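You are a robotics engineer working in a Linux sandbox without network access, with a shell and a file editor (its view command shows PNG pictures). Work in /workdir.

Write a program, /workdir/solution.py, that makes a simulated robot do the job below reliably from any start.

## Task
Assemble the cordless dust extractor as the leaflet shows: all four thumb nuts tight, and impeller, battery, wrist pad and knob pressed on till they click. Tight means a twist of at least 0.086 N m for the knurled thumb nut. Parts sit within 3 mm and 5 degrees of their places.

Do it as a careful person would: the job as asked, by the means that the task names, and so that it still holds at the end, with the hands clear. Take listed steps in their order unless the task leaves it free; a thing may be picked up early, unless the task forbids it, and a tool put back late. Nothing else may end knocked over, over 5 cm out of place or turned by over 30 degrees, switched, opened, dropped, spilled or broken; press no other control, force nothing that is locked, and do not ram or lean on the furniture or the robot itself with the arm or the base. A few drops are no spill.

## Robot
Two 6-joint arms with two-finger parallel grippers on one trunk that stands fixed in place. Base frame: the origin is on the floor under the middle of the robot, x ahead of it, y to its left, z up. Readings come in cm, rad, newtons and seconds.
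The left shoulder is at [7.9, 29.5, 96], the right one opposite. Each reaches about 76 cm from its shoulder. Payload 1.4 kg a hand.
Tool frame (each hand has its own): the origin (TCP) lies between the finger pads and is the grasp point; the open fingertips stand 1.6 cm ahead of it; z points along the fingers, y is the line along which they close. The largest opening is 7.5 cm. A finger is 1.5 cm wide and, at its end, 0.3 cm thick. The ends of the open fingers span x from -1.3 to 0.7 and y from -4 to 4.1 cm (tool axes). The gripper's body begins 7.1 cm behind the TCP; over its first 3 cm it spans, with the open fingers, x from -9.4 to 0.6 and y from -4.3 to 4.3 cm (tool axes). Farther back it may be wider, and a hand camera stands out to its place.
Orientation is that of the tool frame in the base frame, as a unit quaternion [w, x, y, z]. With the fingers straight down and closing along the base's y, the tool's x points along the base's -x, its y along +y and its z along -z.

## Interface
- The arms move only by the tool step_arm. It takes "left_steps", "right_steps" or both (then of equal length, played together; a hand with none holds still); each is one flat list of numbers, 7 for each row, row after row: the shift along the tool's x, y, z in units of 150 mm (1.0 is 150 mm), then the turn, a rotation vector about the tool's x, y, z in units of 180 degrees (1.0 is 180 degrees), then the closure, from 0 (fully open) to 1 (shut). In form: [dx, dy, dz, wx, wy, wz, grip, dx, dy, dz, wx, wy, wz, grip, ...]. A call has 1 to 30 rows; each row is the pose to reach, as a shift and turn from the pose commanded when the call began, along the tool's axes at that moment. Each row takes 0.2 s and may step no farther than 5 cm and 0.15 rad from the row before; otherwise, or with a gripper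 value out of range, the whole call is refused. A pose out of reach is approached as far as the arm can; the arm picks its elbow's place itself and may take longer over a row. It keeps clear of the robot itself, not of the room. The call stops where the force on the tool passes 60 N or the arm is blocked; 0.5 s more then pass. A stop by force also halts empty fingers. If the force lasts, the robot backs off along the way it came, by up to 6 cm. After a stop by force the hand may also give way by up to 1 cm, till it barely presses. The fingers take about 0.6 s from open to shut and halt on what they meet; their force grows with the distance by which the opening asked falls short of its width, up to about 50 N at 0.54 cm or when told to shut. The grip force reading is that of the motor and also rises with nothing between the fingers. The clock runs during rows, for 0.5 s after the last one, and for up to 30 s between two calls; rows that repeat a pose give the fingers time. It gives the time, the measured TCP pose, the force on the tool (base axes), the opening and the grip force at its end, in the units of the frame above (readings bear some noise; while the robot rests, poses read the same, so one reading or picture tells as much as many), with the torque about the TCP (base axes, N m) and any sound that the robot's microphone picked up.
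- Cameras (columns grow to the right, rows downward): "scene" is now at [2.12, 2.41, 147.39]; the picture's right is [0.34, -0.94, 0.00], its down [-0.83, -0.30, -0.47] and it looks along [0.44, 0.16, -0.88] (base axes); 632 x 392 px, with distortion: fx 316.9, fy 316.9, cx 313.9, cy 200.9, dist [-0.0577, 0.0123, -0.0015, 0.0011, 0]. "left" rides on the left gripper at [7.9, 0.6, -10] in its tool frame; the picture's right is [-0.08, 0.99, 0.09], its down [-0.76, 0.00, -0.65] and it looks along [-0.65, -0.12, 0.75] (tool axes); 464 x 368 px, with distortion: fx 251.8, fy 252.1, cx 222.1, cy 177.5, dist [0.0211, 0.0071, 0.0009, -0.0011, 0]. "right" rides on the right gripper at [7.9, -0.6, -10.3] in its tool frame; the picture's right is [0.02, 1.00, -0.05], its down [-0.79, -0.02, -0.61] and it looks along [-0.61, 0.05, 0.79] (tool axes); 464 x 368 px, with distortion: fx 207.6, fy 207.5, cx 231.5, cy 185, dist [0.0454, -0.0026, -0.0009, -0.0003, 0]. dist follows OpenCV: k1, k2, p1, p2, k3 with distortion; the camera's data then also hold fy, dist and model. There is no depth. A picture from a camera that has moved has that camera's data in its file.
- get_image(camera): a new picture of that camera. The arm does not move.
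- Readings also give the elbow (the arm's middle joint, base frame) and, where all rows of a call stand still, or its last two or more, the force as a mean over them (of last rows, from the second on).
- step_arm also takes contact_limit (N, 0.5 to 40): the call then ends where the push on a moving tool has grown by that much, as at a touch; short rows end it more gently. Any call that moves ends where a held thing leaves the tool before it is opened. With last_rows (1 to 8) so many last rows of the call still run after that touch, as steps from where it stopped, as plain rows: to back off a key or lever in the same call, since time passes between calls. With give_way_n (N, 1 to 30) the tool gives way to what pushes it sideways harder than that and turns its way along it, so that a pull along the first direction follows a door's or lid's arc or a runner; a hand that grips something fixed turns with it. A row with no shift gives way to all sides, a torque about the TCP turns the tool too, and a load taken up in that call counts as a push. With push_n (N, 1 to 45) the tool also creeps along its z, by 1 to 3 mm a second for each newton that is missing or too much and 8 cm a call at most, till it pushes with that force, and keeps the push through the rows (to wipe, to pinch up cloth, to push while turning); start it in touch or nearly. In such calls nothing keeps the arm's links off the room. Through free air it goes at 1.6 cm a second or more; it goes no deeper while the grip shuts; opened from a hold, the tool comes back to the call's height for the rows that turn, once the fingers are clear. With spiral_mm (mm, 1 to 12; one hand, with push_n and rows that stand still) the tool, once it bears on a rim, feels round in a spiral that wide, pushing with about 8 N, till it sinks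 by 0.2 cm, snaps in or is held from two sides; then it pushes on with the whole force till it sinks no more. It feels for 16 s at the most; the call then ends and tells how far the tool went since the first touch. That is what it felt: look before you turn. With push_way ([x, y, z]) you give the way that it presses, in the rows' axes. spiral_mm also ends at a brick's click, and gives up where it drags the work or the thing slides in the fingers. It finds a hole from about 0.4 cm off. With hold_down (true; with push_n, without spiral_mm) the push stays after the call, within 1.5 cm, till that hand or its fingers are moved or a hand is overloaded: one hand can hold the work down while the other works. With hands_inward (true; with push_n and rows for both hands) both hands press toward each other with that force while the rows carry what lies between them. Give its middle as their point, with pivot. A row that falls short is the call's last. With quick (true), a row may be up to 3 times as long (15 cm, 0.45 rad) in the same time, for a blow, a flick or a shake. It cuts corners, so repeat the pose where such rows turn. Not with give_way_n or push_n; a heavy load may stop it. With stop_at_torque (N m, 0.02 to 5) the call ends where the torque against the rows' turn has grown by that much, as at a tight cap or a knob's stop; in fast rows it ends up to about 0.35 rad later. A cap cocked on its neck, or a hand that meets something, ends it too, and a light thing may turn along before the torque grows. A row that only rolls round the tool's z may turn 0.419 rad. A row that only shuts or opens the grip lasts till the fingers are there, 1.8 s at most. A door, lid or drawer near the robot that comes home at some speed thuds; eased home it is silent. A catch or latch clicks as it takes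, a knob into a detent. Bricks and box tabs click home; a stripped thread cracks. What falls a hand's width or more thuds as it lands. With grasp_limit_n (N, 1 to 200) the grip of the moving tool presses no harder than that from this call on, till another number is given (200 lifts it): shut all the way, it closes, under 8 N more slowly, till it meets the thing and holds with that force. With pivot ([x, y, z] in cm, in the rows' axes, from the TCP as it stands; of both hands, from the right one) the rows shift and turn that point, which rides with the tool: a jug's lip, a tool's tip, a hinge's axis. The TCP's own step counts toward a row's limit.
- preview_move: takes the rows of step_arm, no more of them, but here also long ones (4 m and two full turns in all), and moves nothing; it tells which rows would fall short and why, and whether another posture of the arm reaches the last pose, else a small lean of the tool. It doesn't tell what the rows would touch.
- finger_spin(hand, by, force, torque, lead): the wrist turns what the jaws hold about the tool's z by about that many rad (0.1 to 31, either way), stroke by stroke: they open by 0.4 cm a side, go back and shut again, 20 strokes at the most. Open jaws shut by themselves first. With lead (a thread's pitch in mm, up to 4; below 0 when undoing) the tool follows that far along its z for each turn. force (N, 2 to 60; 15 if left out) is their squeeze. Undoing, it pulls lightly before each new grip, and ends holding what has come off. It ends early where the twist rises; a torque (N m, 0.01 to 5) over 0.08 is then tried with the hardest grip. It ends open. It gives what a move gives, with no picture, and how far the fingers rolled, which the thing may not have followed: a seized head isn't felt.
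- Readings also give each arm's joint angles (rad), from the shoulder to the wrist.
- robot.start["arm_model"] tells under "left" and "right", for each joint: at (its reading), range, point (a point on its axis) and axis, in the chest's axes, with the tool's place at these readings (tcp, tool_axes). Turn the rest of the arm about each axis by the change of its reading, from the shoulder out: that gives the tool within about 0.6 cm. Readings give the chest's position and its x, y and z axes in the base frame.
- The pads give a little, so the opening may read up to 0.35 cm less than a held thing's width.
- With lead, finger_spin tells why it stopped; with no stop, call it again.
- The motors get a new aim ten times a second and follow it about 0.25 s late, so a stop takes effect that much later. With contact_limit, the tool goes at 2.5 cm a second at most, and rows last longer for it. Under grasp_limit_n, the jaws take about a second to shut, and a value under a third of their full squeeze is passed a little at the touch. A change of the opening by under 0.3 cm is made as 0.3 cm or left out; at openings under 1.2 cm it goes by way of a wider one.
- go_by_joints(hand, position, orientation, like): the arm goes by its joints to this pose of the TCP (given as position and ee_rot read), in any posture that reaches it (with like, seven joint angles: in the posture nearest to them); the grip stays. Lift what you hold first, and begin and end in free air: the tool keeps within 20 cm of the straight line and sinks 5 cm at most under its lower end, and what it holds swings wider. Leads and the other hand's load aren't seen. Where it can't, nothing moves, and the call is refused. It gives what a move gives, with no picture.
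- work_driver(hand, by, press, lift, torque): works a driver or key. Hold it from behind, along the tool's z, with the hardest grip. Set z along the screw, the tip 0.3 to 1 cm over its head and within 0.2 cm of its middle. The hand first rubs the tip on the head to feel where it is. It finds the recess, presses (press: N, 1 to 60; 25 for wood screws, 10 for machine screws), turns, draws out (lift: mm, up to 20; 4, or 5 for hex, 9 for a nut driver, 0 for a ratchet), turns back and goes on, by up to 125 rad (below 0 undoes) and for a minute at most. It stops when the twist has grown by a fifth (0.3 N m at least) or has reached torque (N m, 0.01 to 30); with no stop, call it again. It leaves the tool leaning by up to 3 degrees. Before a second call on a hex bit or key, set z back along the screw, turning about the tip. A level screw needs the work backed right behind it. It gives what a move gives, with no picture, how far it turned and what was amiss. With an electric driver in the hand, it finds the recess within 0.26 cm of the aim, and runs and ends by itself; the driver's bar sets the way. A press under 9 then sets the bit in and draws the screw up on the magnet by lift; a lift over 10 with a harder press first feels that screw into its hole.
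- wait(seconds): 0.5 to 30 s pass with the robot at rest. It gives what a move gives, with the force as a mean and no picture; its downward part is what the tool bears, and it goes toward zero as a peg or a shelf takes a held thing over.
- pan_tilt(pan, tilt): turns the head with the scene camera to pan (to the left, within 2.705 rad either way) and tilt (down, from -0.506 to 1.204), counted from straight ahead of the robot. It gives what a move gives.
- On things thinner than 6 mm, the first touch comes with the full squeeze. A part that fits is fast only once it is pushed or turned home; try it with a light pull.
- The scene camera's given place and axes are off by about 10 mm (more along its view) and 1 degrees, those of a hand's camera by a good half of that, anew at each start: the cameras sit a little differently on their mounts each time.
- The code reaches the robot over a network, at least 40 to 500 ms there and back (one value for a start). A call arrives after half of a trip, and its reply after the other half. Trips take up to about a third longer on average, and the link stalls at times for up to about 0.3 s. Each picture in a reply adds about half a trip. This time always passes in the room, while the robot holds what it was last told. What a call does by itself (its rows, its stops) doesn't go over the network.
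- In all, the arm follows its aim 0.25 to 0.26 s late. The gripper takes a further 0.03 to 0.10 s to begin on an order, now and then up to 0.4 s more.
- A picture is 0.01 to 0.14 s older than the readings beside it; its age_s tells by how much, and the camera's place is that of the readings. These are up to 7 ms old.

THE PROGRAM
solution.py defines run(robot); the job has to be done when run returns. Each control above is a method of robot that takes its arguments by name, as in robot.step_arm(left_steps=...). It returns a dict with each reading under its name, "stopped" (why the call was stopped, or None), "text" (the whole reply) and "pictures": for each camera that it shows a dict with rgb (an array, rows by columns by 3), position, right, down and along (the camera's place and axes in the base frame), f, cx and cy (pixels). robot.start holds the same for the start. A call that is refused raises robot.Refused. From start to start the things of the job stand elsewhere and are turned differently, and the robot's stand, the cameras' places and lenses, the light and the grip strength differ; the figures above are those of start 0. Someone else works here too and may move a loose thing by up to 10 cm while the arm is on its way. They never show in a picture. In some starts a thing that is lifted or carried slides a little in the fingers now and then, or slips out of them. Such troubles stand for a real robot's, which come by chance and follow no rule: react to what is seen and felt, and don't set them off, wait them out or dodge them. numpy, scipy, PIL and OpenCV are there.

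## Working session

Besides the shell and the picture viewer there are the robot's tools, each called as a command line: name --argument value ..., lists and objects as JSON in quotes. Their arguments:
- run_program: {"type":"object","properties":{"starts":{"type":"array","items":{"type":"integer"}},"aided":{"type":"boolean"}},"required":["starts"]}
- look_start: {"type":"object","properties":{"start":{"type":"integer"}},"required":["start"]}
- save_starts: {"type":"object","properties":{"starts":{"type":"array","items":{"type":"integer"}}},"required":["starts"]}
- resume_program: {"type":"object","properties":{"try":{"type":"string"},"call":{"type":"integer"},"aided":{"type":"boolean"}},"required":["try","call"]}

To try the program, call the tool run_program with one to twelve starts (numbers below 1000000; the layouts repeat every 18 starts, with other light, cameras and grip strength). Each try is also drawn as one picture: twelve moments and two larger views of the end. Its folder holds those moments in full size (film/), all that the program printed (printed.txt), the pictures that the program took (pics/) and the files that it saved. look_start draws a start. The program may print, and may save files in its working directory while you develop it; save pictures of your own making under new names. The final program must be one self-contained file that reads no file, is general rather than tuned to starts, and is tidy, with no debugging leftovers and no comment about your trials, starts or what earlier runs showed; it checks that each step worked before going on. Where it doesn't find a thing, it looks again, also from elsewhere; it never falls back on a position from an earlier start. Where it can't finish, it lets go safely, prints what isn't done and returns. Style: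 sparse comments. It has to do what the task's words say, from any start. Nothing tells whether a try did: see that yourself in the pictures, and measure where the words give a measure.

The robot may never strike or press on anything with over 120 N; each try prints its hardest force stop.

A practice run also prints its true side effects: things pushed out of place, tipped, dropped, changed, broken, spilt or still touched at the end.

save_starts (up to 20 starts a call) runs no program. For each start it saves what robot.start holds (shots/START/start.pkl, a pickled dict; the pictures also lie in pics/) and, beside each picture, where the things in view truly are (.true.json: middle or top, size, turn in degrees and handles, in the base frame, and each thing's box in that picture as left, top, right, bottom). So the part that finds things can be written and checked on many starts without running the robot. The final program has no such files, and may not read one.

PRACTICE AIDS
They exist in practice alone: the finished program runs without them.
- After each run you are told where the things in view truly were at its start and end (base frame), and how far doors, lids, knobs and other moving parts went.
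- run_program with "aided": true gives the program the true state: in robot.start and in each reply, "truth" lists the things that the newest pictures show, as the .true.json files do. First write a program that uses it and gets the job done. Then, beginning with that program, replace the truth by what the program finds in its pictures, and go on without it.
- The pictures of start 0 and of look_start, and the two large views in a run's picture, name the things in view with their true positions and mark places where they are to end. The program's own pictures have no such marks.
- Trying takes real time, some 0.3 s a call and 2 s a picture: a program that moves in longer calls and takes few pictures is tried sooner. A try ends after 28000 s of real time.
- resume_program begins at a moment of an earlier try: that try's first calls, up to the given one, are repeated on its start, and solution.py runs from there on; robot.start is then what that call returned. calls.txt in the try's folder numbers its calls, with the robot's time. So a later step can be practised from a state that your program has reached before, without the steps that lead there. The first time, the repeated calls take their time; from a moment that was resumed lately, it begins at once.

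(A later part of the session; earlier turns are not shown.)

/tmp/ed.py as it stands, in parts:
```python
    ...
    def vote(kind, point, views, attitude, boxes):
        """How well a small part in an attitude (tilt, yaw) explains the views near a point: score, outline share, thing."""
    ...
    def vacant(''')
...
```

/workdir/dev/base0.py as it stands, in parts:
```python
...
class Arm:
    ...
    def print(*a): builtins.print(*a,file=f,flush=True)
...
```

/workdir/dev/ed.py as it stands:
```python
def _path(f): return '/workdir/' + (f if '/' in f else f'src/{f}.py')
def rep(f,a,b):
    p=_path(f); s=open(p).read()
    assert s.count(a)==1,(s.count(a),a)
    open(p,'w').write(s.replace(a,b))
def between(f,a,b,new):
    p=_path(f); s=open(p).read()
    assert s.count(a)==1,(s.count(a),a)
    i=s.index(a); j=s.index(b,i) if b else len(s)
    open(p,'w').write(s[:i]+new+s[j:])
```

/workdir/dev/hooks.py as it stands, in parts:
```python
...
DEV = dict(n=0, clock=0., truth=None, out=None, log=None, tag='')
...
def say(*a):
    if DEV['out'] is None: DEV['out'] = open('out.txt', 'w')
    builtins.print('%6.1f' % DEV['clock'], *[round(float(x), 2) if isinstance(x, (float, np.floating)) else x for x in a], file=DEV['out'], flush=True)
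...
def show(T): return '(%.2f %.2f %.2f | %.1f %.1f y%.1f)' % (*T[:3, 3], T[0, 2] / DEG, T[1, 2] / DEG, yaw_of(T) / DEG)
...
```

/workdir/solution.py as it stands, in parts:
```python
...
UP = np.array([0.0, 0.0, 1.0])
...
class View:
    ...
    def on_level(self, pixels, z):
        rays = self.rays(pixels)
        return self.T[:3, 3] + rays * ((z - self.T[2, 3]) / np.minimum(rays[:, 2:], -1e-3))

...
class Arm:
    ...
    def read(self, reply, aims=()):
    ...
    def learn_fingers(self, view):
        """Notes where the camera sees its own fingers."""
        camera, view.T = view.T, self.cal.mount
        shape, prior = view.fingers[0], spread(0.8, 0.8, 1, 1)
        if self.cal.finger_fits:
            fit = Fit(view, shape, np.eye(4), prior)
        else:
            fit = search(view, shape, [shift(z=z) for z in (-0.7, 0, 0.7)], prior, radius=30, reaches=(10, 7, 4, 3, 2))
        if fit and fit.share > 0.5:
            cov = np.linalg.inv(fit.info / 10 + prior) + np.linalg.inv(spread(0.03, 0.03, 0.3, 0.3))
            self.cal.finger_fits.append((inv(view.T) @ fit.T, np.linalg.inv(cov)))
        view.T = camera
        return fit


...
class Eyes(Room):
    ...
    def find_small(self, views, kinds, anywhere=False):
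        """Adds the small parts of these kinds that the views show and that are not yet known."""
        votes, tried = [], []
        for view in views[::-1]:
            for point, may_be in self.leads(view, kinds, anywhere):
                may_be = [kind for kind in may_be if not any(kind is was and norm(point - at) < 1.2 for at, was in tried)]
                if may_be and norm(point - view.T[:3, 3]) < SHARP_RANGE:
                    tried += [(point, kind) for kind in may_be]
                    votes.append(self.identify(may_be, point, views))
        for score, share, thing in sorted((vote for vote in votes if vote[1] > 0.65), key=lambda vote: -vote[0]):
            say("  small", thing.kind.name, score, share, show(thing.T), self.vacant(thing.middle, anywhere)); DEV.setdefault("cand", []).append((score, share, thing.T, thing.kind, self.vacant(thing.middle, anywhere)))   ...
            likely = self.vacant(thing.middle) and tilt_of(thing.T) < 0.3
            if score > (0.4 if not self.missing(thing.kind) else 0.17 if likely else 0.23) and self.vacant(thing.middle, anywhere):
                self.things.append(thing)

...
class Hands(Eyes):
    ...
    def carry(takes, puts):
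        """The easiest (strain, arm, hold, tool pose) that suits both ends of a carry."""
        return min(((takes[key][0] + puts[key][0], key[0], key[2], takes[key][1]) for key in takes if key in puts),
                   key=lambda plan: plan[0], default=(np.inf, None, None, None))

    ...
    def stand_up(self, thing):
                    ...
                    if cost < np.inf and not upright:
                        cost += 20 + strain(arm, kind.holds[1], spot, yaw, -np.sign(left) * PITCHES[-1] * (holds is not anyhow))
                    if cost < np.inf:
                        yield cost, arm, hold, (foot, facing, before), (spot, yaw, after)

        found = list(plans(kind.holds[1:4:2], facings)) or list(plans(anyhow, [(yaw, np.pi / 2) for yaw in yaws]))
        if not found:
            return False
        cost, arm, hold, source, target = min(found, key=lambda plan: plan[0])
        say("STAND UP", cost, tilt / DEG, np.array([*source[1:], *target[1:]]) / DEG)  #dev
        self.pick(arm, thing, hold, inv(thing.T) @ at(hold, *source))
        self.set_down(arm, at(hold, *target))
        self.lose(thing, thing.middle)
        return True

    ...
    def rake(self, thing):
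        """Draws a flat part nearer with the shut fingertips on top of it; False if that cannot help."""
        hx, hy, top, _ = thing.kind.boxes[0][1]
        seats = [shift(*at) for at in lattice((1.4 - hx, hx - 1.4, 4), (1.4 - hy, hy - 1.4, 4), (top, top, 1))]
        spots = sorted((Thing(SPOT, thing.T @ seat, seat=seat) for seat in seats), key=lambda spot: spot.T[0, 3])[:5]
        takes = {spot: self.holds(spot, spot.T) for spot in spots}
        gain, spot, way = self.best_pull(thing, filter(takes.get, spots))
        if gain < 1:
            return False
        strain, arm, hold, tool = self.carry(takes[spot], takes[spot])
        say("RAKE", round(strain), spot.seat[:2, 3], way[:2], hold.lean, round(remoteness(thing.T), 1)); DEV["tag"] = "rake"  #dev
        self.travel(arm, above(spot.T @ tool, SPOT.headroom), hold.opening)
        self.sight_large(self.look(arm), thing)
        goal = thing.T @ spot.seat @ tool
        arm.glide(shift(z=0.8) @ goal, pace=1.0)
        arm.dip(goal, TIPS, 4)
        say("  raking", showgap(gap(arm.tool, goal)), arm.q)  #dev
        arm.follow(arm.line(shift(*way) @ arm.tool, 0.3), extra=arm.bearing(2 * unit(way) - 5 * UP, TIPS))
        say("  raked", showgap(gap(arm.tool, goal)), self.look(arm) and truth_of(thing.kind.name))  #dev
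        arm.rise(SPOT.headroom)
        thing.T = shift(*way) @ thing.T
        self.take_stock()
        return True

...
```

```bash
cd /workdir && cat src/a_geom.py src/f_room.py; sed -n 1,95p src/c_parts.py
```

```text
"""Assembles the cordless dust extractor. Lengths are in cm, poses are 4x4 matrices."""
import contextlib
import copy
import dataclasses
import functools
import itertools
import re

import cv2
import numpy as np
from scipy.spatial import ConvexHull

DEG = np.pi / 180
UP = np.array([0.0, 0.0, 1.0])
norm = np.linalg.norm


# ---------------------------------------------------------------- geometry

def rot(vector):
    return cv2.Rodrigues(np.asarray(vector, float))[0]


def rotvec(R):
    v = np.array([R[2, 1] - R[1, 2], R[0, 2] - R[2, 0], R[1, 0] - R[0, 1]]) / 2
    return v if v @ v < 1e-8 and np.trace(R) > 0 else cv2.Rodrigues(R)[0].ravel()


def rot_z(angle):
    return rot([0, 0, angle])


def pose(R=None, p=(0, 0, 0)):
    T = np.eye(4)
    if R is not None:
        T[:3, :3] = R
    T[:3, 3] = p
    return T


def shift(x=0.0, y=0.0, z=0.0):
    return pose(p=(x, y, z))


def spin(angle):
    return pose(rot_z(angle))


def inv(T):
    return pose(T[:3, :3].T, -T[:3, :3].T @ T[:3, 3])


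def apply(T, points):
    return np.asarray(points, float) @ T[:3, :3].T + T[:3, 3]


def nudge(T, step):
    """T shifted by step[:3] and turned about its own origin by step[3:], in the outer axes."""
    return pose(rot(step[3:]) @ T[:3, :3], T[:3, 3] + step[:3])


def gap(A, B):
    """The step that nudges B onto A."""
    return np.concatenate([A[:3, 3] - B[:3, 3], rotvec(A[:3, :3] @ B[:3, :3].T)])


def yaw_of(T):
    return np.arctan2(T[1, 0] - T[0, 1], T[0, 0] + T[1, 1])


def tilt_of(T):
    return np.arccos(np.clip(T[2, 2], -1, 1))


def wrap(angle, period=2 * np.pi):
    return (angle + period / 2) % period - period / 2


def unit(v):
    return v / (norm(v, axis=-1, keepdims=True) + 1e-12)


def off_line(point, a, b):
    return norm(np.cross(point - a, unit(b - a)))


def from_quaternion(q):
    v = np.asarray(q[1:], float)
    return rot(unit(v) * 2 * np.arctan2(norm(v), q[0]))


def to_quaternion(R):
    v = rotvec(R)
    return [float(x) for x in (np.cos(norm(v) / 2), *(unit(v) * np.sin(norm(v) / 2)))]


def spread(xy, z, tilt, yaw):
    """Information matrix of a pose from its standard deviations (cm, degrees)."""
    return np.diag(np.array([xy, xy, z, tilt * DEG, tilt * DEG, yaw * DEG]) ** -2.0)


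# ---------------------------------------------------------------- the room: what is where, and ways through it

TIPS = np.array([0, 0, 1.4])
SHELF_HEIGHT = 79
PITCHES = np.arange(-35, 41, 5) * DEG


def grip_pose(point, yaw, pitch):
    """The tool pose with the fingertips down at point, the fingers pointing outward by pitch."""
    depth = max(0.6 * np.sin(pitch), -0.4 * np.sin(pitch)) + 0.45 * np.cos(pitch)
    return pose(rot_z(yaw) @ rot([0, -pitch, 0]) @ FINGERS_DOWN, point + depth * UP) @ shift(z=-1.15)


def above(T, rise):
    """A tool pose higher by rise, and a little farther out where it is close to the robot."""
    return shift(x=np.clip(19 - T[0, 3], 0, 1.5), z=rise) @ T


def lattice(*ranges):
    return np.array(list(itertools.product(*(np.linspace(*r) for r in ranges))))


@functools.lru_cache(64)
def finger_points(opening):
    heights, points = (-7.1, -5.5, -1.3, 1.6), []
    for z in (1.6, 1.3, 1, 0.6, *np.linspace(0, -7.1, 9)):
        back, thickness = np.interp(z, heights, (-9.2, -9.2, -3.2, -0.3)), np.interp(z, heights, (2.8, 2.45, 0.76, 0.3))
        points += [(x, s * (opening / 2 + y), z) for x in np.linspace(0.64, back, round(4.2 - 0.7 * z))
                   for s in (1, -1) for y in (0, thickness)]
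    return np.array(points)


# Balls (x, y, z, radius) that fill the gripper's body and its camera.
HAND = np.vstack([lattice((-8.4, -0.2, 5), (-3.2, 3.2, 4), (-7.5, -9.5, 2), (1.5, 1.5, 1)),
                  [(8, 0, -11.6, 2.7), (4, 0, -12.5, 2.5), (-4.4, 0, -13, 4), (-4.4, 0, -17, 4.5)]])
SIGHT = np.linspace((7.9, 0, -10, 0.3), (2.4, 0, -2.2, 0.5), 8)


def packed(boxes):
    """Boxes, given as pairs of a pose and a size as in Kind, made ready for box_distances."""
    return np.array([inv(T) for T, _ in boxes]), np.array([size for _, size in boxes], float)


def box_distances(boxes, points):
    frames, sizes = boxes
    x, y, z = (frames[:, :3, :3] @ points.T + frames[:, :3, 3:]).transpose(1, 0, 2)
    hx, hy, height, corner = sizes.T[..., None]
    x, y, up = abs(x) - (hx - corner), abs(y) - (hy - corner), abs(z - height / 2) - height / 2
    return outside(outside(x, y) - corner, up)


def outside(a, b):
    """The distance from a square corner, given those from its two sides."""
    return np.where((a > 0) & (b > 0), np.sqrt(a * a + b * b), np.maximum(a, b))


# The robot's own shelf and the feet of its arms, with the berth that it gives them.
OWN_BODY = packed([(shift(z=78.9), (16.4, 45, 6.8, 0)), *((shift(6, y, 84), (5.9, 5.9, 14, 5)) for y in (30, -30))])


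class Room:
    def __init__(self, robot):
        self.robot, self.sounds = robot, []
        self.arms = [Arm(robot, hand, self.sounds) for hand in ("left", "right")]
        self.board = self.chassis = self.head = self.active = None
        self.shelf = Thing(SHELF, shift(z=SHELF_HEIGHT))
        self.things, self.last_seen, self.spoiled, self.daring = [], {}, [], 0.0

    @property
    def level(self):
        return self.board.T[2, 3] + BOARD.size[2]

    @property
    def clicked(self):
        heard = "".join(self.sounds)
        return max(heard.rfind("snap"), heard.rfind("click")) > heard.rfind("pop")

    def boxes(self, *skip):
        """The table, the board and what lies on them."""
        boxes = [(shift(z=self.board.T[2, 3] - 20), (200, 200, 20, 0))]
        for thing in (self.board, *self.things):
            if thing not in skip and thing.grip is None:
                boxes += [(thing.T @ shift(*at), size) for at, size in thing.kind.boxes or [((0, 0), thing.kind.size)]]
        return boxes

    def obstacles(self, arm, *skip):
        leaflet = self.board.T @ shift(x=17.5) @ pose(rot([0, 33 * DEG, 0])) @ shift(x=10), (10, 24, 32, 0)
        other_hand = self.rest(-arm.side) @ shift(z=-30), (11, 7, 32, 0)
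        return packed([*self.boxes(*skip), leaflet, (self.shelf.T, SHELF.size), other_hand])

    def clearance(self, arm, q, opening, boxes, landing=False):
        """Room left round the arm and its load. When landing, what lies lower than the fingertips is no matter to them."""
        T, (told, joints, _) = arm.cal.tool(q), chain(arm.side, q)
        balls, fingers = np.vstack([HAND, SIGHT]) if landing else HAND, finger_points(round(opening, 1))
        centres = np.vstack([apply(T, balls[:, :3]), np.linspace(joints[2], joints[3], 6)])
        room = (box_distances(boxes, centres) - np.r_[balls[:, 3], [5] * 6]).min()
        if told[0, 3] < 38:
            room = min(room, (box_distances(OWN_BODY, apply(told, HAND[:, :3])) - HAND[:, 3]).min(),
                       box_distances(OWN_BODY, apply(told, fingers)).min())
        points = apply(T, fingers)
        near = box_distances(boxes, T[None, :3, 3])[:, 0] < 20
        if landing:
            near &= boxes[0][:, 2] @ np.r_[points[points[:, 2].argmin()], 1] + 0.25 < boxes[1][:, 2]
        elif arm.held:
            hx, hy, height, _ = arm.held.kind.size
            n = int(hx) + 2
            points = np.vstack([points, apply(T @ arm.held.grip, lattice((-hx, hx, n), (-hy, hy, n), (0, height, 2)))])
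        return box_distances((boxes[0][near], boxes[1][near]), points).min(initial=room) + landing * self.daring

    def strain(self, arm, T, opening, boxes, rise, care=1.0, limit=np.inf):
        """How awkward it is to land the tool at T from rise above it; inf where it cannot be done or passes limit."""
        q = arm.cal.joints(T, 0.08 * care)
        if q is None:
            return np.inf
        strain = 0.1 / min(0.4, *(q - JOINT_LOW), *(JOINT_HIGH - q)) + 0.15 / (q[2] - 0.3) ** 2 + 0.15 * q[5] ** 2
        strain += (20 / norm((T[:3, 3] - shoulder(arm.side))[:2])) ** 2
        strain += 5 * sum(norm(gap(T, was)[:2]) < 2.5 and norm(gap(T, was)[3:]) < 0.4 for was in self.spoiled)
        high = arm.cal.joints(above(T, rise), 0.055 * care) if strain + 1 / 1.2 < limit else None
        if high is None:
            return np.inf
        room = self.clearance(arm, q, opening, boxes, True)
        if room > 0:
            room = min(room, self.clearance(arm, high, opening, boxes, True))
        return strain + 0.2 / (high[2] - 0.3) ** 2 + 1 / min(room, 1.2) if room > 0.12 * care ** 2 else np.inf

    def lifted(self, arm, q, height):
        """Joint angles near q with the tool at least this high over the board."""
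        T = arm.cal.tool(q)
        out = unit((T[:3, 3] - shoulder(arm.side)) * [1, 1, 0])
        for away, pitch in ((0, 0), (0, 0.15), (-3, 0.1), (3, 0.3), (0, 0.45), (6, 0.6), (9, 0.8)):
            step = np.r_[away * out + max(0, self.level + height - T[2, 3]) * UP, pitch * np.cross(out, UP)]
            raised = arm.cal.joints(nudge(T, step), 0.05)
            if raised is not None:
                return raised
        return q

    def travel(self, arm, T, opening=None):
        """Moves the tool to T through free air."""
        if arm is not self.active:
            self.park()
            self.active, arm.adrift = arm, True
        if arm.adrift:
            arm.resync()
        arm.bound_for, goal, boxes = T, arm.cal.joints(T, 0.02), self.obstacles(arm)
        if goal is None:
            raise Trouble("the place is out of reach")
        wide = arm.width if opening is None else max(arm.width, opening)
        ends = [(arm.cal.tool(q), self.clearance(arm, q, wide, boxes)) for q in (arm.q, goal)]

        def shortage(corners):
            worst = 0.0
            for q in (q for a, b in zip(corners, corners[1:]) for q in arm.sweep(a, b, 2.0)[:-2]):
                at = arm.cal.tool(q)[:3, 3]
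                wanted = min(3, *(room - 0.3 + 0.2 * norm(at - end[:3, 3]) for end, room in ends))
                worst = max(worst, wanted - self.clearance(arm, q, wide, boxes))
            return worst

        hub = arm.cal.joints(grip_pose(np.array([33, 18 * arm.side, self.level + 19]), -0.4 * arm.side, 0.3))
        routes = [[self.lifted(arm, arm.q, h), *via, self.lifted(arm, goal, h)]
                  for h, via in ((0, ()), (6, ()), (9, ()), (11, ()), (14, ()), (17, ()), (22, ()), (15, [hub]), (22, [hub]))]
        best = np.inf, None
        for route in routes:
            corners = [arm.q, *route, goal]
            best = min(best, (shortage(corners), corners), key=lambda option: option[0])
            if best[0] == 0:
                break
        short, corners = best
        say("travel", arm.hand, show(T), "short", short, "ends", ends[0][1], ends[1][1])  #dev
        if short > 2:
            raise Trouble("there is no free way")
        legs = [arm.sweep(a, b) for a, b in zip(corners, corners[1:]) if abs(a - b).max() > 0.002]
        arm.follow([q for leg in legs for q in leg] or [goal], opening)

    @staticmethod
    def rest(side):
        return grip_pose(np.array([26, 48 * side, 96]), 0.6 * side, 0.1)

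    def park(self):
        if self.active:
            self.travel(self.active, self.rest(self.active.side))
            self.active = None


# ---------------------------------------------------------------- the parts, each with its origin under its middle

FAN, BAY, SHAFT = (0.0, 2.6), (-2.0, -6.2), (4.6, -6.2)
DECK, PLATE, STUD_TOP, SHAFT_TOP = 1.4, 1.9, 5.95, 2.6
HOLES = [(x, y) for x in (-3.575, 3.575) for y in (-3.575, 3.575)]
STUDS = [(FAN[0] + x, FAN[1] + y) for x, y in HOLES]


def chassis_shape():
    plate = [oblong(half, half, z, FAN) for half, z in ((5.45, DECK), (5.45, 1.76), (5.33, PLATE))]
    shape = [block(6.7, 9.2, DECK - 0.01, DECK, "light", corner=0.8, step=0.35),
             block(6.6, 9.1, 0, DECK - 0.1, corner=0.8, step=1), Solid(np.vstack(plate), "dark", step=0.3)]
    for s in (1, -1):
        shape += [block(0.15, 2.2, DECK, 2.5, "dark", (BAY[0] + 3.65 * s, BAY[1])),
                  block(0.5, 0.3, DECK, DECK + 0.02, "brass", (-4.5, BAY[1] + 0.8 * s), marking=True)]
        shape += [block(1.2, 0.15, DECK, 2.5, "dark", (BAY[0] + 2.6 * s, BAY[1] + 2.05 * t)) for t in (1, -1)]
    return shape + [drum(0.2, PLATE, STUD_TOP, at=at, n=6) for at in STUDS] + [drum(0.3, DECK, SHAFT_TOP, at=SHAFT, n=6)]


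@functools.lru_cache(64)
def finger_shape(width):
    cuts = [[(x, y + width / 2, z) for x in xs for y in ys] for z, xs, ys in (
        (1.37, (-0.61, 0.64), (0, 0.276)), (-1.34, (-2.88, 0.65), (0.068, 0.758)), (-5.3, (-6.95, 0.666), (0.483, 2.41)))]
    shape = []
    for s in (1, -1):
        tip, knuckle, root = np.array(cuts) * [1, s, 1]
        shape += [Solid([*tip, *knuckle], "dark", step=0.15),
                  Solid([*knuckle, *root], "dark", keep=lambda x, y, z: (x > 0) & (z > -4.5) | (z > -2), step=0.15)]
    return shape + [block(5.2, 5.5, -10, -5.3, at=(-4.4, 0), step=5)]


def four_sides(half, length, thickness):
    """Half sizes and middles of the four sides of a square."""
    return [((thickness, length)[::s], (half * t, 0)[::s]) for s in (1, -1) for t in (1, -1)]


def frame_shape():
    shape = [block(4.05, 4.05, 0, 2.5, "dark", corner=0.48, marking=True, step=0.25), drum(1.57, 0, 0.3),
             spot(3.81, 2.5, "mirror", n=64, step=0.4), spot(3.81, 0.01, "light", n=64, step=0.4),
             turned([(1.18, 0.75), (1.18, 1.56), (1.09, 1.65)], "orange")]
    for k in range(16):
        u = ring(1, 0, n=16)[[k - 1, k], :2]
        wall = np.vstack([u * 3.88, u * np.minimum(4 / abs(u).max(1), 5.4)[:, None]])
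        shape.append(Solid([(*xy, z) for xy in wall for z in (0, 2.48)], step=3))
    return shape + [spot(0.24, 2.5, "dark", at) for at in HOLES]


def impeller_shape():
    blade = [(1.6, -0.58, 0.45), (1.6, 0.285, 1.63), *np.linspace((3.6, -0.3, 0.07), (3.6, 0.415, 1.6), 4)]
    blade = [(r * np.cos(a), r * np.sin(a), z + d) for r, a, z in blade for d in (-0.04, 0.04)]
    return [turned([(1.6, 0), (1.6, 1.74), (1.35, 1.94)], "teal"), drum(0.99, 1.94, 3.15, "teal", n=16),
            *(Solid(apply(spin(k * 2 * np.pi / 7), blade), "teal", step=0.25) for k in range(7))]


def damper_shape(width=1.4, across=(0, 1, 0)):
    """A damper, squashed to width along the direction across."""
    squash = np.eye(3) - (1 - width / 1.4) * np.outer(across, across)
    wall = np.vstack([ring(radius, z) for radius, z in ((0.63, 0), (0.7, 0.07), (0.7, 0.93), (0.63, 1))])
    return [Solid(wall @ squash, "orange"), Solid(np.vstack([ring(0.23, 0.92), ring(0.23, 0.93)]) @ squash, "dark", marking=True)]


def nut_shape():
    return [drum(0.48, 0, 0.36, "brass", step=0.1), drum(0.87, 0.36, 1.28, "brass", keep=lambda x, y, z: z < 1.25, step=0.1),
            drum(0.84, 1.27, 1.28, "mirror"), spot(0.21, 1.28, "dark", n=32), spot(0.21, 0.01, "dark", n=24)]


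def battery_shape():
    levels = [(3.445 - d, 1.835 - d, 0.49 - d, h) for d, z in ((0.42, 0), (0.12, 0.12), (0, 0.42)) for h in (z, 1.9 - z)]
    return [rounded(levels, "blue"), patch(2.53, 1.33, 1.9, "light")]


def pad_shape():
    cushion = [(4.01, 2.39, 1.2, 2.27), (4.01, 2.39, 1.2, 2.85), (3.92, 2.29, 1.2, 3), (3.66, 2.02, 1.2, 3.3), (2.6, 1.3, 1, 3.5)]
    return [block(4.15, 2.54, 0, 2.27, "light", corner=0.4), rounded(cushion, "pink")]


def hood_shape():
    return [block(5.8, 5.8, 0, 8.4, "white", corner=0.5, marking=True, step=0.3), patch(5.5, 5.5, 8.4, "dark", corner=0.2, step=0.3),
            *(block(*half, 0, 8.38, at=at, step=1) for half, at in four_sides(5.66, 5.58, 0.12)),
            *(block(*half, 6.76, 7.23, "pink", at, marking=True, step=0.5) for half, at in four_sides(5.8, 5.2, 0.005))]


def filter_shape():
    return [block(5.4, 5.4, 0, 0.9, "sky", corner=0.35, step=0.3), block(0.4, 2, 0.9, 2.1, "sky", marking=True),
            block(0.35, 1.9, 0.9, 2.05, step=1), *(patch(2.3, 5, 0.9, "paper", (x, 0), step=0.35) for x in (2.7, -2.7))]


def grille_shape():
    def off_spokes(x, y, z):
        return np.minimum(abs(x), abs(y)) > 0.45
    rings = ((5, "dark"), (4.63, "light"), (4.31, "dark"), (3.18, "light"), (2.86, "dark"))
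    return [block(5.8, 5.8, 0.74, 0.75, "mirror", corner=0.5, step=0.3),
            drum(1.16, 0.75, 2.03, "dark", keep=lambda x, y, z: abs(z - 1.35) < 0.5, step=0.07),
            *(patch(half, half, 0.75, paint, keep=off_spokes, step=0.7) for half, paint in rings)]
```

```bash
cd /workdir && cat dev/build.sh && dev/build.sh final && wc solution.py && (python3 -m pyflakes solution.py || true) && grep -nE "say\(|DEV|dev_|truth|show\(|showgap|sys\.|open\(|pickle" solution.py; awk 'length>140' solution.py | wc -l; python3 - <<'E'
import ast,builtins,symtable
src=open('/workdir/solution.py').read()
tree=ast.parse(src)
g={}
exec(compile(src,'s','exec'),g)
def walk(t):
    for s in t.get_symbols():
        if s.is_global() and s.is_referenced() and s.get_name() not in g and not hasattr(builtins,s.get_name()): print('undefined',t.get_name(),s.get_name())
    for c in t.get_children(): walk(c)
walk(symtable.symtable(src,'s','exec'))
names=[n.id for n in ast.walk(tree) if isinstance(n,ast.Name) and isinstance(n.ctx,ast.Load)]+[n.attr for n in ast.walk(tree) if isinstance(n,ast.Attribute) and isinstance(n.ctx,ast.Load)]
for n in ast.walk(tree):
    if isinstance(n,(ast.FunctionDef,ast.ClassDef)) and n.name not in names and not n.name.startswith('__'): print('unused def',n.name)
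    if isinstance(n,ast.Attribute) and isinstance(n.ctx,ast.Store) and n.attr not in names: print('unused attr',n.attr)
for k in g:
    if k not in names and not k.startswith('__'): print('unused global',k)
for f in ast.walk(tree):
    if isinstance(f,ast.FunctionDef):
        loads={n.id for n in ast.walk(f) if isinstance(n,ast.Name) and isinstance(n.ctx,ast.Load)}
        st={n.id for n in ast.walk(f) if isinstance(n,ast.Name) and isinstance(n.ctx,ast.Store)}|{a.arg for a in f.args.args}
        for k in st-loads-{'_','self'}: print('unused local',f.name,k)
E
```

```text
#!/bin/bash
# usage: build.sh [experiment.py]   (dev build)   |  build.sh final
cd /workdir
if [ "$1" = final ]; then cat src/[a-z]_*.py | grep -v '#dev$' > solution.py
else cat src/[a-z]_*.py dev/hooks.py "$@" > solution.py; fi
python3 -c "exec(open('/workdir/solution.py').read())" && wc -l solution.py
2401 solution.py
  2401  15446 120929 solution.py
0
undefined top x
undefined top y
unused def run
unused def on_level
unused global run
unused local off_spokes z
unused local find_small share
unused local rake strain
python3.13: No module named pyflakes
```

```bash
cd /workdir && cat src/b_vision.py src/d_kin.py
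```

```text
# ---------------------------------------------------------------- shapes and outline fitting

# For each paint: the mix of R, G and B that is higher inside its outline than outside.
PAINTS = {
    "dark": (-.33, -.33, -.33), "light": (.33, .33, .33), "orange": (1, -1.1, 0), "brass": (.65, 0, -1.1),
    "teal": (-1, .7, .3), "blue": (-.6, -.4, 1), "sky": (-.7, 0, 1), "pink": (.8, -1.2, .4), "paper": (.2, -.3, -.6),
    "white": (0, .25, .75), "mirror": (0, 0, 0), "plain": (0, 0, 0),
}
PAINT_NAMES = list(PAINTS)
PAINT_MIX = np.array(list(PAINTS.values()), float)
MIRROR = PAINT_NAMES.index("mirror")


class Solid:
    """A convex piece of a thing. A marking hides nothing; keep picks the edge points to follow."""

    def __init__(self, corners, paint="plain", marking=False, keep=None, step=0.2):
        corners = np.asarray(corners, float)
        self.paint = PAINT_NAMES.index(paint)
        self.marking = marking
        hull = ConvexHull(corners)
        self.planes = np.unique(hull.equations.round(5), axis=0)
        self.centre = corners.mean(0)
        self.radius = norm(corners - self.centre, axis=1).max()
        edges = []
        for i, (face, neighbours) in enumerate(zip(hull.simplices, hull.neighbors)):
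            for k, j in enumerate(neighbours):
                one, other = hull.equations[i, :3], hull.equations[j, :3]
                if j > i and one @ other < 0.9999:
                    a, b = corners[np.delete(face, k)]
                    n = max(1, round(norm(b - a) / step)) if norm(b - a) > 0.03 else 0
                    edges += [(a + (b - a) * (m + 0.5) / n, unit(b - a), one, other) for m in range(n)]
        self.edges = np.array(edges)
        if paint == "plain":
            self.edges = self.edges[:0]
        elif keep is not None:
            self.edges = self.edges[keep(*self.edges[:, 0].T)]

    def moved(self, T):
        other = copy.copy(self)
        other.centre, other.planes = apply(T, self.centre), self.planes @ inv(T)
        other.edges = self.edges @ T[:3, :3].T + np.outer([1, 0, 0, 0], T[:3, 3])
        return other

    def hit(self, eye, rays):
        """How far along each unit ray from eye this solid begins (inf where it is missed)."""
        reach = np.full(len(rays), np.inf)
        to_centre = self.centre - eye
        near = to_centre @ to_centre - (rays @ to_centre) ** 2 < self.radius ** 2
        if near.any():
            slope = rays[near] @ self.planes[:, :3].T + 1e-12
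            t = -(self.planes[:, :3] @ eye + self.planes[:, 3]) / slope
            enter, leave = np.where(slope < 0, t, 0).max(1), np.where(slope > 0, t, np.inf).min(1)
            reach[near] = np.where(enter < leave, enter, np.inf)
        return reach


def ring(radius, z, at=(0, 0), n=32):
    a = np.arange(n) * 2 * np.pi / n
    return np.c_[at[0] + radius * np.cos(a), at[1] + radius * np.sin(a), np.full(n, z)]


def oblong(hx, hy, z, at=(0, 0), corner=0.0):
    a = np.linspace(0, np.pi / 2, 5 if corner else 1)
    quarter = np.c_[hx - corner + corner * np.cos(a), hy - corner + corner * np.sin(a)]
    xy = np.vstack([quarter * s for s in itertools.product((1, -1), repeat=2)]) + at
    return np.c_[xy, np.full(len(xy), z)]


def turned(profile, paint, n=32, **more):
    return Solid(np.vstack([ring(radius, z, n=n) for radius, z in profile]), paint, **more)


def rounded(profile, paint, **more):
    return Solid(np.vstack([oblong(hx, hy, z, corner=corner) for hx, hy, corner, z in profile]), paint, **more)


def spot(radius, z, paint, at=(0, 0), n=16, **more):
    return drum(radius, z - 0.01, z, paint, at, n, marking=True, **more)


def patch(hx, hy, z, paint, at=(0, 0), corner=0.0, **more):
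    return block(hx, hy, z - 0.01, z, paint, at, corner, marking=True, **more)


def drum(radius, z0, z1, paint="plain", at=(0, 0), n=32, **more):
    return Solid(np.vstack([ring(radius, z0, at, n), ring(radius, z1, at, n)]), paint, **more)


def block(hx, hy, z0, z1, paint="plain", at=(0, 0), corner=0.0, **more):
    return Solid(np.vstack([oblong(hx, hy, z0, at, corner), oblong(hx, hy, z1, at, corner)]), paint, **more)


class View:
    """A picture with its lens; T is the pose of the camera in the frame that things are given in."""

    def __init__(self, picture):
        self.rgb = np.asarray(picture["rgb"], np.float32)
        self.focal = np.array([picture["f"], picture.get("fy", picture["f"])])
        self.middle = np.array([picture["cx"], picture["cy"]])
        self.dist = np.asarray(picture.get("dist", np.zeros(5)), float)
        u, _, vt = np.linalg.svd(np.c_[picture["right"], picture["down"], picture["along"]])
        self.given = pose(u @ vt, picture["position"])
        self.T = self.given
        self.slopes, self.fingers = {}, ([], np.eye(4))
        self.size = np.array(self.rgb.shape[1::-1])

    def project(self, points):
        c = (np.asarray(points, float) - self.T[:3, 3]) @ self.T[:3, :3]
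        depth = np.maximum(c[..., 2], 1e-3)
        x, y = np.clip(c[..., 0] / depth, -2, 2), np.clip(c[..., 1] / depth, -2, 2)
        k1, k2, p1, p2, k3 = self.dist
        r2 = np.minimum(x * x + y * y, 2.6)
        k = 1 + r2 * (k1 + r2 * (k2 + r2 * k3))
        bent = np.stack([x * k + 2 * p1 * x * y + p2 * (r2 + 2 * x * x),
                         y * k + p1 * (r2 + 2 * y * y) + 2 * p2 * x * y], -1)
        return bent * self.focal + self.middle

    def rays(self, pixels):
        flat = ((np.asarray(pixels, float) - self.middle) / self.focal).reshape(-1, 1, 2)
        xy = cv2.undistortPoints(flat, np.eye(3), self.dist)[:, 0]
        return unit(np.c_[xy, np.ones(len(xy))]) @ self.T[:3, :3].T

    def on_level(self, pixels, z):
        rays = self.rays(pixels)
        return self.T[:3, 3] + rays * ((z - self.T[2, 3]) / np.minimum(rays[:, 2:], -1e-3))

    def inside(self, pixels, margin=3):
        return ((pixels > margin) & (pixels < self.size - 1 - margin)).all(-1)

    def sample(self, pixels, image=None):
        grid = np.asarray(pixels, np.float32)
        return cv2.remap(self.rgb if image is None else image, grid, None, cv2.INTER_CUBIC,
                         borderMode=cv2.BORDER_REPLICATE)


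def first_hit(eye, rays, bodies):
    """Distance to, and paint of, the nearest solid of bodies (pairs of shape and pose) on each ray."""
    reach, paint = np.full(len(rays), np.inf), np.full(len(rays), -1)
    for shape, T in bodies:
        local_eye, local_rays = (eye - T[:3, 3]) @ T[:3, :3], rays @ T[:3, :3]
        for solid in shape:
            if not solid.marking:
                t = solid.hit(local_eye, local_rays)
                paint[t < reach] = solid.paint
                reach = np.minimum(reach, t)
    return reach, paint


def outline(view, shape, T, others=()):
    """The visible outline of a shape: its own points, their outward pixel normals and their paints."""
    eye = apply(inv(T), view.T[:3, 3])
    rows = []
    for solid in shape:
        p, along, one, other = solid.edges.transpose(1, 0, 2)
        sight = p - eye
        rim = (one * sight).sum(1) * (other * sight).sum(1) < 0
        out = unit(np.cross(along[rim], sight[rim]))
        out *= np.sign((out * (p[rim] - solid.centre)).sum(1))[:, None]
        rows.append(np.c_[p[rim], along[rim], out, np.tile([solid.paint, solid.marking], (rim.sum(), 1))])
    rows = np.vstack(rows)
    rows = rows[view.inside(view.project(apply(T, rows[:, :3])), 5)]
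    p, along, out, paint, marking = rows[:, :3], rows[:, 3:6], rows[:, 6:9], rows[:, 9].astype(int), rows[:, 10] > 0
    depth = norm(p - eye, axis=1)
    pixel = (depth / view.focal[0])[:, None]
    seen = np.ones(len(p), bool)
    glaring = [solid for solid in shape if solid.paint == MIRROR]
    for offset, bodies in ((2.0, [(shape, T), *others]), (0.1, [(shape, T)]), (-2.0, [(glaring, T), *others])):
        reach, behind = first_hit(view.T[:3, 3], unit(p + offset * pixel * out - eye) @ T[:3, :3].T, bodies)
        seen &= reach > depth - 0.1 - 3 * abs(offset) * pixel[:, 0]
        if offset > 0:
            seen &= (behind != paint) | marking
    p, along, out = p[seen], along[seen], out[seen]
    at = view.project(apply(T, p))
    tangent = unit(view.project(apply(T, p + 0.01 * along)) - at)
    normal = tangent[:, ::-1] * [1, -1]
    normal *= np.sign((normal * (view.project(apply(T, p + 0.01 * out)) - at)).sum(1))[:, None]
    return p, normal, paint[seen]


def edge_strength(view, at, normal, paint, steps):
    """How much each step along each normal looks like the edge of that paint (grey levels a pixel)."""
    line = at[:, None] + normal[:, None] * np.r_[steps[0] - 0.5, steps, steps[-1] + 0.5][:, None]
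    side = (normal[:, ::-1] * [0.8, -0.8])[:, None]
    colour = (view.sample(line - side) + view.sample(line) + view.sample(line + side)) / 3
    fall = colour[:, :-2] - colour[:, 2:]
    strength = np.einsum("nsc,nc->ns", fall, PAINT_MIX[paint])
    strength[paint == MIRROR] = norm(fall[paint == MIRROR], axis=2) / 2
    return strength


def find_edges(view, at, normal, paint, reach):
    steps = np.arange(-reach - 1, reach + 1.01, 0.5)
    strength = edge_strength(view, at, normal, paint, steps)
    a, b, c = strength[:, :-2], strength[:, 1:-1], strength[:, 2:]
    merit = np.sqrt(np.maximum(b, 0)) * (b >= a) * (b > c) * np.exp(-0.5 * (steps[1:-1] / reach) ** 2)
    n, k = np.arange(len(at)), merit.argmax(1)
    a, b, c = a[n, k], b[n, k], c[n, k]
    offset = steps[k + 1] + 0.25 * np.clip((a - c) / np.minimum(a - 2 * b + c, -1e-6), -1, 1)
    return offset, np.clip((b - 2) / 8, 0, 1) * (merit[n, k] > 0)


class Fit:
    """A shape's pose T from its outline in a view. info weighs it; share is the part of the outline found."""

    def __init__(self, view, shape, T, prior, others=(), reaches=(8, 5, 3, 2), mean=None):
        mean = T if mean is None else mean
        self.T, self.info, self.share, self.count, self.eye = T, np.zeros((6, 6)), 0.0, 0, view.T[:3, 3]
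        for reach in reaches:
            p, normal, paint = outline(view, shape, T, others)
            if len(p) < 8:
                return
            at = view.project(apply(T, p))
            offset, trust = find_edges(view, at, normal, paint, reach)
            goal = (at * normal).sum(1) + offset
            for width in (1.0, 0.5, 0.3, 0.25):
                world = apply(T, p)
                now = (view.project(world) * normal).sum(1)
                slope = (((view.project(world + 1e-3 * np.eye(3)[:, None]) * normal).sum(2) - now) / 1e-3).T
                J = np.c_[slope, np.cross(world - T[:3, 3], slope)]
                miss = goal - now
                weight = trust / (1 + (miss / (width * reach)) ** 2) ** 2 / (0.3 * reach) ** 2
                info = J.T @ (J * weight[:, None])
                T = nudge(T, np.linalg.solve(info + prior, J.T @ (weight * miss) + prior @ gap(mean, T)))
        found = (abs(miss) < 0.9) & (trust > 0.2)
        self.T, self.info, self.share, self.count = T, info, found.mean(), found.sum()
        self.points, self.normal, self.miss, self.trust = p, normal, miss, trust  #dev


def slopes(view, paint, blur):
    """Picture of the direction in which a paint fades, as complex numbers of length up to 1."""
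    if (paint, blur) not in view.slopes:
        level = cv2.GaussianBlur(view.rgb @ PAINT_MIX[paint].astype(np.float32), (0, 0), blur)
        g = -(cv2.Sobel(level, -1, 1, 0) + 1j * cv2.Sobel(level, -1, 0, 1)) / 8
        view.slopes[paint, blur] = np.pad(g / (abs(g) + 4 / blur), 100)
    return view.slopes[paint, blur]


def match(view, shape, T, others, radius, blur=1.5, peaks=3):
    """Slides the outline over the picture by up to radius pixels; gives the best (score, pose) pairs."""
    p, normal, paint = outline(view, shape, T, others)
    if len(p) < 8:
        return []
    pick = np.linspace(0, len(p) - 1, min(len(p), 140)).astype(int)
    at = view.project(apply(T, p[pick])).round().astype(int) + 100
    r = int(min(radius, 99))
    score = np.zeros((2 * r + 1, 2 * r + 1), np.float32)
    for (u, v), n, k in zip(at, normal[pick], paint[pick]):
        g = slopes(view, 0 if k == MIRROR else k, blur)[v - r:v + r + 1, u - r:u + r + 1]
        agree = g.real * np.float32(n[0]) + g.imag * np.float32(n[1])
        score += agree * (agree if k == MIRROR else np.maximum(agree, 0))
    score /= len(pick)
    middle = apply(T, p.mean(0))
    pixel, distance = view.project(middle), norm(middle - view.T[:3, 3])
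    found = []
    for _ in range(peaks):
        v, u = np.unravel_index(score.argmax(), score.shape)
        moved = view.T[:3, 3] + view.rays(pixel + [u - r, v - r])[0] * distance
        found.append((float(score[v, u]), shift(*(moved - middle)) @ T))
        score[max(v - 4, 0):v + 5, max(u - 4, 0):u + 5] = 0
    return found


def merit(fit):
    return fit.share * fit.count ** 0.3


def search(view, shape, guesses, prior, others=(), radius=30, tries=3, reaches=(7, 4, 3, 2), blur=1.5):
    """The best fit of a shape near any of the guessed poses, or None."""
    found = sorted((m for T in guesses for m in match(view, shape, T, others, radius, blur)), key=lambda m: -m[0])
    fits = [Fit(view, shape, T, prior, others, reaches) for _, T in found[:tries]]
    return max(fits, key=merit, default=None)


def refine(view, shape, fit, prior, others=(), mean=None):
    """Shakes a fit out of a wrong set of edges, by trying it shifted, nearer, farther, turned and tilted."""
    mean = fit.T if mean is None else mean
    ray = unit(fit.T[:3, 3] - fit.eye)
    across = unit(np.cross(ray, UP))
    ahead, still = np.cross(UP, across), np.zeros(3)
    shakes = [(0.4 * ahead, still), (0.8 * ahead, still), (0.6 * across, still), (0.7 * ray, still),
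              (still, 0.05 * across), (0.5 * ray, 0.04 * across), (0.5 * ray, -0.04 * across), (still, 0.07 * UP)]
    while fit.share < 0.9:
        best = max((Fit(view, shape, nudge(fit.T, way * np.hstack(shake)), prior, others, (5, 3, 2, 2), mean)
                    for shake in shakes for way in (1, -1)), key=merit)
        if merit(best) <= 1.02 * merit(fit):
            break
        fit = best
    return fit

# ---------------------------------------------------------------- kinematics

JOINT_LOW = np.array([-2.583, -1.536, 0.36, -1.536, 0.035, -2.059])
JOINT_HIGH = np.array([3.019, 2.059, 3.054, 1.536, 3.107, 2.059])
JOINT_SQUARE = np.array([0, 0, 1, 1, 1, 0]) * np.pi / 2
LINKS = np.array([[2, 0, 0], [0, 0, 26.4], [24.5, 0, 6], [0, 0, -7.4], [0, 0, 0], [-4.4, 0, -16.63]])
FINGERS_DOWN = np.diag([-1.0, 1.0, -1.0])
STRETCHED = 0.9


def shoulder(side):
    return np.array([6.0, 30.0 * side, 96.0])


def heading(side, point):
    return np.arctan2(*(point - shoulder(side))[1::-1])


def chain(side, q):
    """The tool's pose, and a point on and the direction of each joint's axis. side is 1 for the left arm."""
    own_axes = np.array([[0, 0, -side], [0, 1, 0], [0, 1, 0], [0, 1, 0], [side, 0, 0], [0, 0, side]], float)
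    R, p, points, axes = np.eye(3), shoulder(side), [], []
    for axis, angle, link in zip(own_axes, q - JOINT_SQUARE, LINKS):
        points.append(p)
        axes.append(R @ axis)
        R = R @ rot(axis * angle)
        p = p + R @ link
    return pose(R @ FINGERS_DOWN, p), np.array(points), np.array(axes)


def forward(side, q):
    return chain(side, q)[0]


def jacobian(side, q, point=None):
    T, points, axes = chain(side, q)
    return np.c_[np.cross(axes, (T[:3, 3] if point is None else point) - points), axes].T


def inverse(side, T, margin=0.0):
    """Joint angles for a tool pose, or None where a joint would come within margin of its end."""
    M = T[:3, :3] @ FINGERS_DOWN
    wrist = T[:3, 3] - M @ LINKS[5] - shoulder(side)
    swing = np.arctan2(wrist[1], wrist[0])
    M = rot_z(-swing) @ M
    pitch, sway, roll = np.arctan2(M[0, 2], M[2, 2]), -np.arcsin(np.clip(M[1, 2], -1, 1)), np.arctan2(M[1, 0], M[1, 1])
    out = np.hypot(*wrist[:2]) - LINKS[0, 0] - LINKS[3, 2] * np.sin(pitch)
    up = wrist[2] - LINKS[3, 2] * np.cos(pitch)
    upper, fore = norm(LINKS[1]), norm(LINKS[2])
    bend = (out * out + up * up - upper ** 2 - fore ** 2) / (2 * upper * fore)
    if abs(bend) > 1:
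        return None
    bend = np.arccos(bend)
    lift = np.arctan2(out, up) - np.arctan2(fore * np.sin(bend), upper + fore * np.cos(bend))
    elbow = bend + np.arctan2(LINKS[2, 2], LINKS[2, 0])
    q = np.array([-side * swing, lift, elbow, pitch - lift - elbow + np.pi, side * sway + np.pi / 2, side * roll])
    return q if (q > JOINT_LOW + margin).all() and (q < JOINT_HIGH - margin).all() else None


def read_joints(hand, side, reply):
    """The joint angles of a reply, made finer by its tool pose."""
    q = np.delete(np.asarray(reply[hand + "_joint angles"], float), 2)
    told = pose(from_quaternion(reply[hand + "_ee_rot"]), reply[hand + "_position"])
    weight = np.repeat([1 / 0.012, 1 / 0.0007], 3)
    A = np.vstack([jacobian(side, q) * weight[:, None], np.eye(6) / 0.00033])
    return q + np.linalg.lstsq(A, np.r_[gap(told, forward(side, q)) * weight, np.zeros(6)], rcond=None)[0]


class Calibration:
    """How an arm truly stands for its readings: its mount, joint zeros, sag, and the camera's mount."""

    USUAL = np.r_[np.zeros(13), 0.0009, 0.0003, 0.007, 0.015, 0.005, np.zeros(6)]
    SPREAD = np.r_[1.3, 1.3, 1.3, 0.005, 0.005, 0.015, 0.004, 0.008, 0.008, 0.05, 0.04, 0.045,
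                   1e-4, 0.0005, 0.0007, 0.004, 0.008, 0.005, [0.6] * 3, [0.008] * 3]
    UNSTEADY = np.array([1.5, 0.9, 0.8, 1.5, 1.8, 1.8]) * 1e-3
    MASSES = np.triu(np.tile([1.47, 0.98, 0.47, 0.4, 0.7], (6, 1)), -1)

    def __init__(self, side, mount):
        self.side, self.told_mount, self.x = side, mount, self.USUAL.copy()
        self.sightings, self.finger_fits = [], []

    @property
    def mount(self):
        return nudge(self.told_mount, self.x[18:])

    @property
    def base(self):
        return nudge(shift(*shoulder(self.side)), self.x[:6]) @ shift(*-shoulder(self.side))

    def weight(self, T, points, axes):
        """The torque of the arm's own weight about each joint (N m)."""
        middles = np.vstack([(points[1:5] + points[2:]) / 2, apply(T, [-4, 0, -11])])
        lever = self.MASSES @ middles - self.MASSES.sum(1)[:, None] * points
        return 0.0981 * (lever[:, 0] * axes[:, 1] - lever[:, 1] * axes[:, 0])

    def error(self, q, x):
        """How far the joints stand from their readings. These make up for the wrist's zeros
        by a shift of the whole arm, which fades as the arm stretches."""
        T, points, axes = chain(self.side, q)
        pitch, sway = x[9], self.side * (x[11] / 4 - x[10])
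        shifted = np.linalg.solve(np.c_[np.cross(axes, points[0] - points), axes].T,
                                  [23 * pitch, 5 * sway, -0.24 - 2 * pitch, 0, -0.016, 0.3 * sway])
        return x[6:12] + x[12:18] * self.weight(T, points, axes) + shifted * min(1, 0.15 / abs(shifted).max())

    def tool(self, q):
        return self.base @ forward(self.side, q + self.error(q, self.x))

    def joints(self, T, margin=0.0):
        """The readings at which the tool truly has the pose T, or None."""
        true = inverse(self.side, inv(self.base) @ T, -0.15)
        if true is None or true[2] < JOINT_LOW[2] + margin:
            return None
        q = true - self.x[6:12]
        for _ in range(8):
            q, before = np.clip(true - self.error(q, self.x), JOINT_LOW, JOINT_HIGH), q
            if abs(q - before).max() < 0.001 + margin / 8:
                break
        return q if (q > JOINT_LOW + margin).all() and (q < JOINT_HIGH - margin).all() else None

    def effect(self, q, point):
        """How a thing that the camera sees at point seems to move with each parameter."""
        def about(origin):
            return np.block([[np.eye(3), np.cross(point - origin, np.eye(3))], [np.zeros((3, 3)), np.eye(3)]])
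        T, error = self.tool(q), self.error(q, self.x)
        slopes = [(self.error(q, self.x + step) - error) / 1e-5 for step in 1e-5 * np.eye(24)[6:18]]
        camera = about((T @ self.mount)[:3, 3]) @ np.kron(np.eye(2), T[:3, :3])
        return np.hstack([about(shoulder(self.side)), jacobian(self.side, q + error, point) @ np.transpose(slopes), camera])

    def wobble(self, q, point):
        J = jacobian(self.side, q, point) * self.UNSTEADY
        return J @ J.T + np.diag([0.02 ** 2] * 3 + [0.001 ** 2] * 3)

    def add(self, q, view, fit, known):
        """Notes that a thing whose pose is known was seen as fit."""
        cov = np.linalg.inv(fit.info / 4 + spread(3, 3, 20, 20)) + self.wobble(q, known[:3, 3])
        self.sightings.append((q, inv(view.T) @ fit.T, np.linalg.inv(cov), known))

    def solve(self, rounds=3):
        for step in range(rounds):
            H = np.diag(self.SPREAD ** -2.0)
            g = H @ (self.USUAL - self.x)
            for q, seen, info, known in self.sightings:
                T = self.tool(q) @ self.mount @ seen
                A, miss = self.effect(q, T[:3, 3]), gap(known, T)
                trust = 1 / (1 + miss @ info @ miss / 30) if step else 1
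                H += trust * A.T @ info @ A
                g += trust * A.T @ info @ miss
            for seen, info in self.finger_fits:
                T, A = self.mount @ seen, np.eye(6)
                A[:3, 3:] = np.cross(T[:3, 3] - self.mount[:3, 3], np.eye(3))
                H[18:, 18:] += A.T @ info @ A
                g[18:] += A.T @ info @ gap(np.eye(4), T)
            self.x = self.x + np.linalg.solve(H, g)
```

```bash
cd /workdir && cat > /tmp/e.py <<'E'
exec(open('/workdir/dev/ed.py').read())
rep('b_vision','''    def on_level(self, pixels, z):
        rays = self.rays(pixels)
        return self.T[:3, 3] + rays * ((z - self.T[2, 3]) / np.minimum(rays[:, 2:], -1e-3))

''','')
rep('h_hands','''        strain, arm, hold, tool = self.carry(takes[spot], takes[spot])
        say("RAKE", round(strain), ''','''        _, arm, hold, tool = self.carry(takes[spot], takes[spot])
        say("RAKE", ''')
rep('h_hands','''        cost, arm, hold, source, target = min(found, key=lambda plan: plan[0])
        say("STAND UP", cost, ''','''        _, arm, hold, source, target = min(found, key=lambda plan: plan[0])
        say("STAND UP", ''')
rep('g_eyes','''        for score, share, thing in sorted((vote for vote in votes if vote[1] > 0.65), key=lambda vote: -vote[0]):
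            say("  small", thing.kind.name, score, share, show(thing.T), self.vacant(thing.middle, anywhere)); DEV.setdefault("cand", []).append((score, share,''','''        for score, _, thing in sorted((vote for vote in votes if vote[1] > 0.65), key=lambda vote: -vote[0]):
            say("  small", thing.kind.name, score, _, show(thing.T), self.vacant(thing.middle, anywhere)); DEV.setdefault("cand", []).append((score, _,''')
rep('e_arm','''        view.T = camera
        return fit
''','''        view.T = camera
''')
E
python3 /tmp/e.py && cat > dev/build.sh <<'E'
#!/bin/bash
# usage: build.sh [experiment.py]   (dev build)   |  build.sh final
cd /workdir
if [ "$1" = final ]; then python3 - <<'P'
import glob
parts=['\n'.join(l for l in open(f).read().split('\n') if not l.endswith('#dev')).strip('\n') for f in sorted(glob.glob('src/[a-z]_*.py'))]
open('solution.py','w').write('\n\n\n'.join(parts)+'\n')
P
else cat src/[a-z]_*.py dev/hooks.py "$@" > solution.py; fi
python3 -c "exec(open('/workdir/solution.py').read())" && wc -l solution.py
E
cat dev/dryall; (time dev/dryall 0 4) 2>&1 | tail -8; dev/build.sh final; cp -r src snaps/src_039; free -m
```

```text
#!/bin/bash
cd /workdir; export OMP_NUM_THREADS=1 OPENBLAS_NUM_THREADS=1; echo ${@:-$(seq 0 16)} | tr ' ' '\n' | xargs -P2 -n1 python3 dev/dry.py 2>&1 | sort -n | tail -18
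0 (46 7 y-92) 38s drag(46 y-92) L15|L20|R20|L30|L25|L20|R30 tL10:2.4|R30 tL20:2.2|L35 tL14:2.4|standup(90) R40* >down L20 tL14:2.4|L20|R33|R25|L11|R30 e0.78|R30
4 (34 5 y89) 122s L0|s7 L20|L25***^ >down L14|L25***^ >down R16|L10|L10|L15 tL10:2.4|R20 tR10:2.4|R10 tR10:2.4|R10 tR14:2.4|L5|s7 R5|R30***^ >down L24|L10|R15|R15

real	2m2.472s
user	2m40.671s
sys	0m0.266s
2398 solution.py
               total        used        free      shared  buff/cache   available
Mem:            3984         433        3477          13         334        3551
Swap:              0           0           0
```

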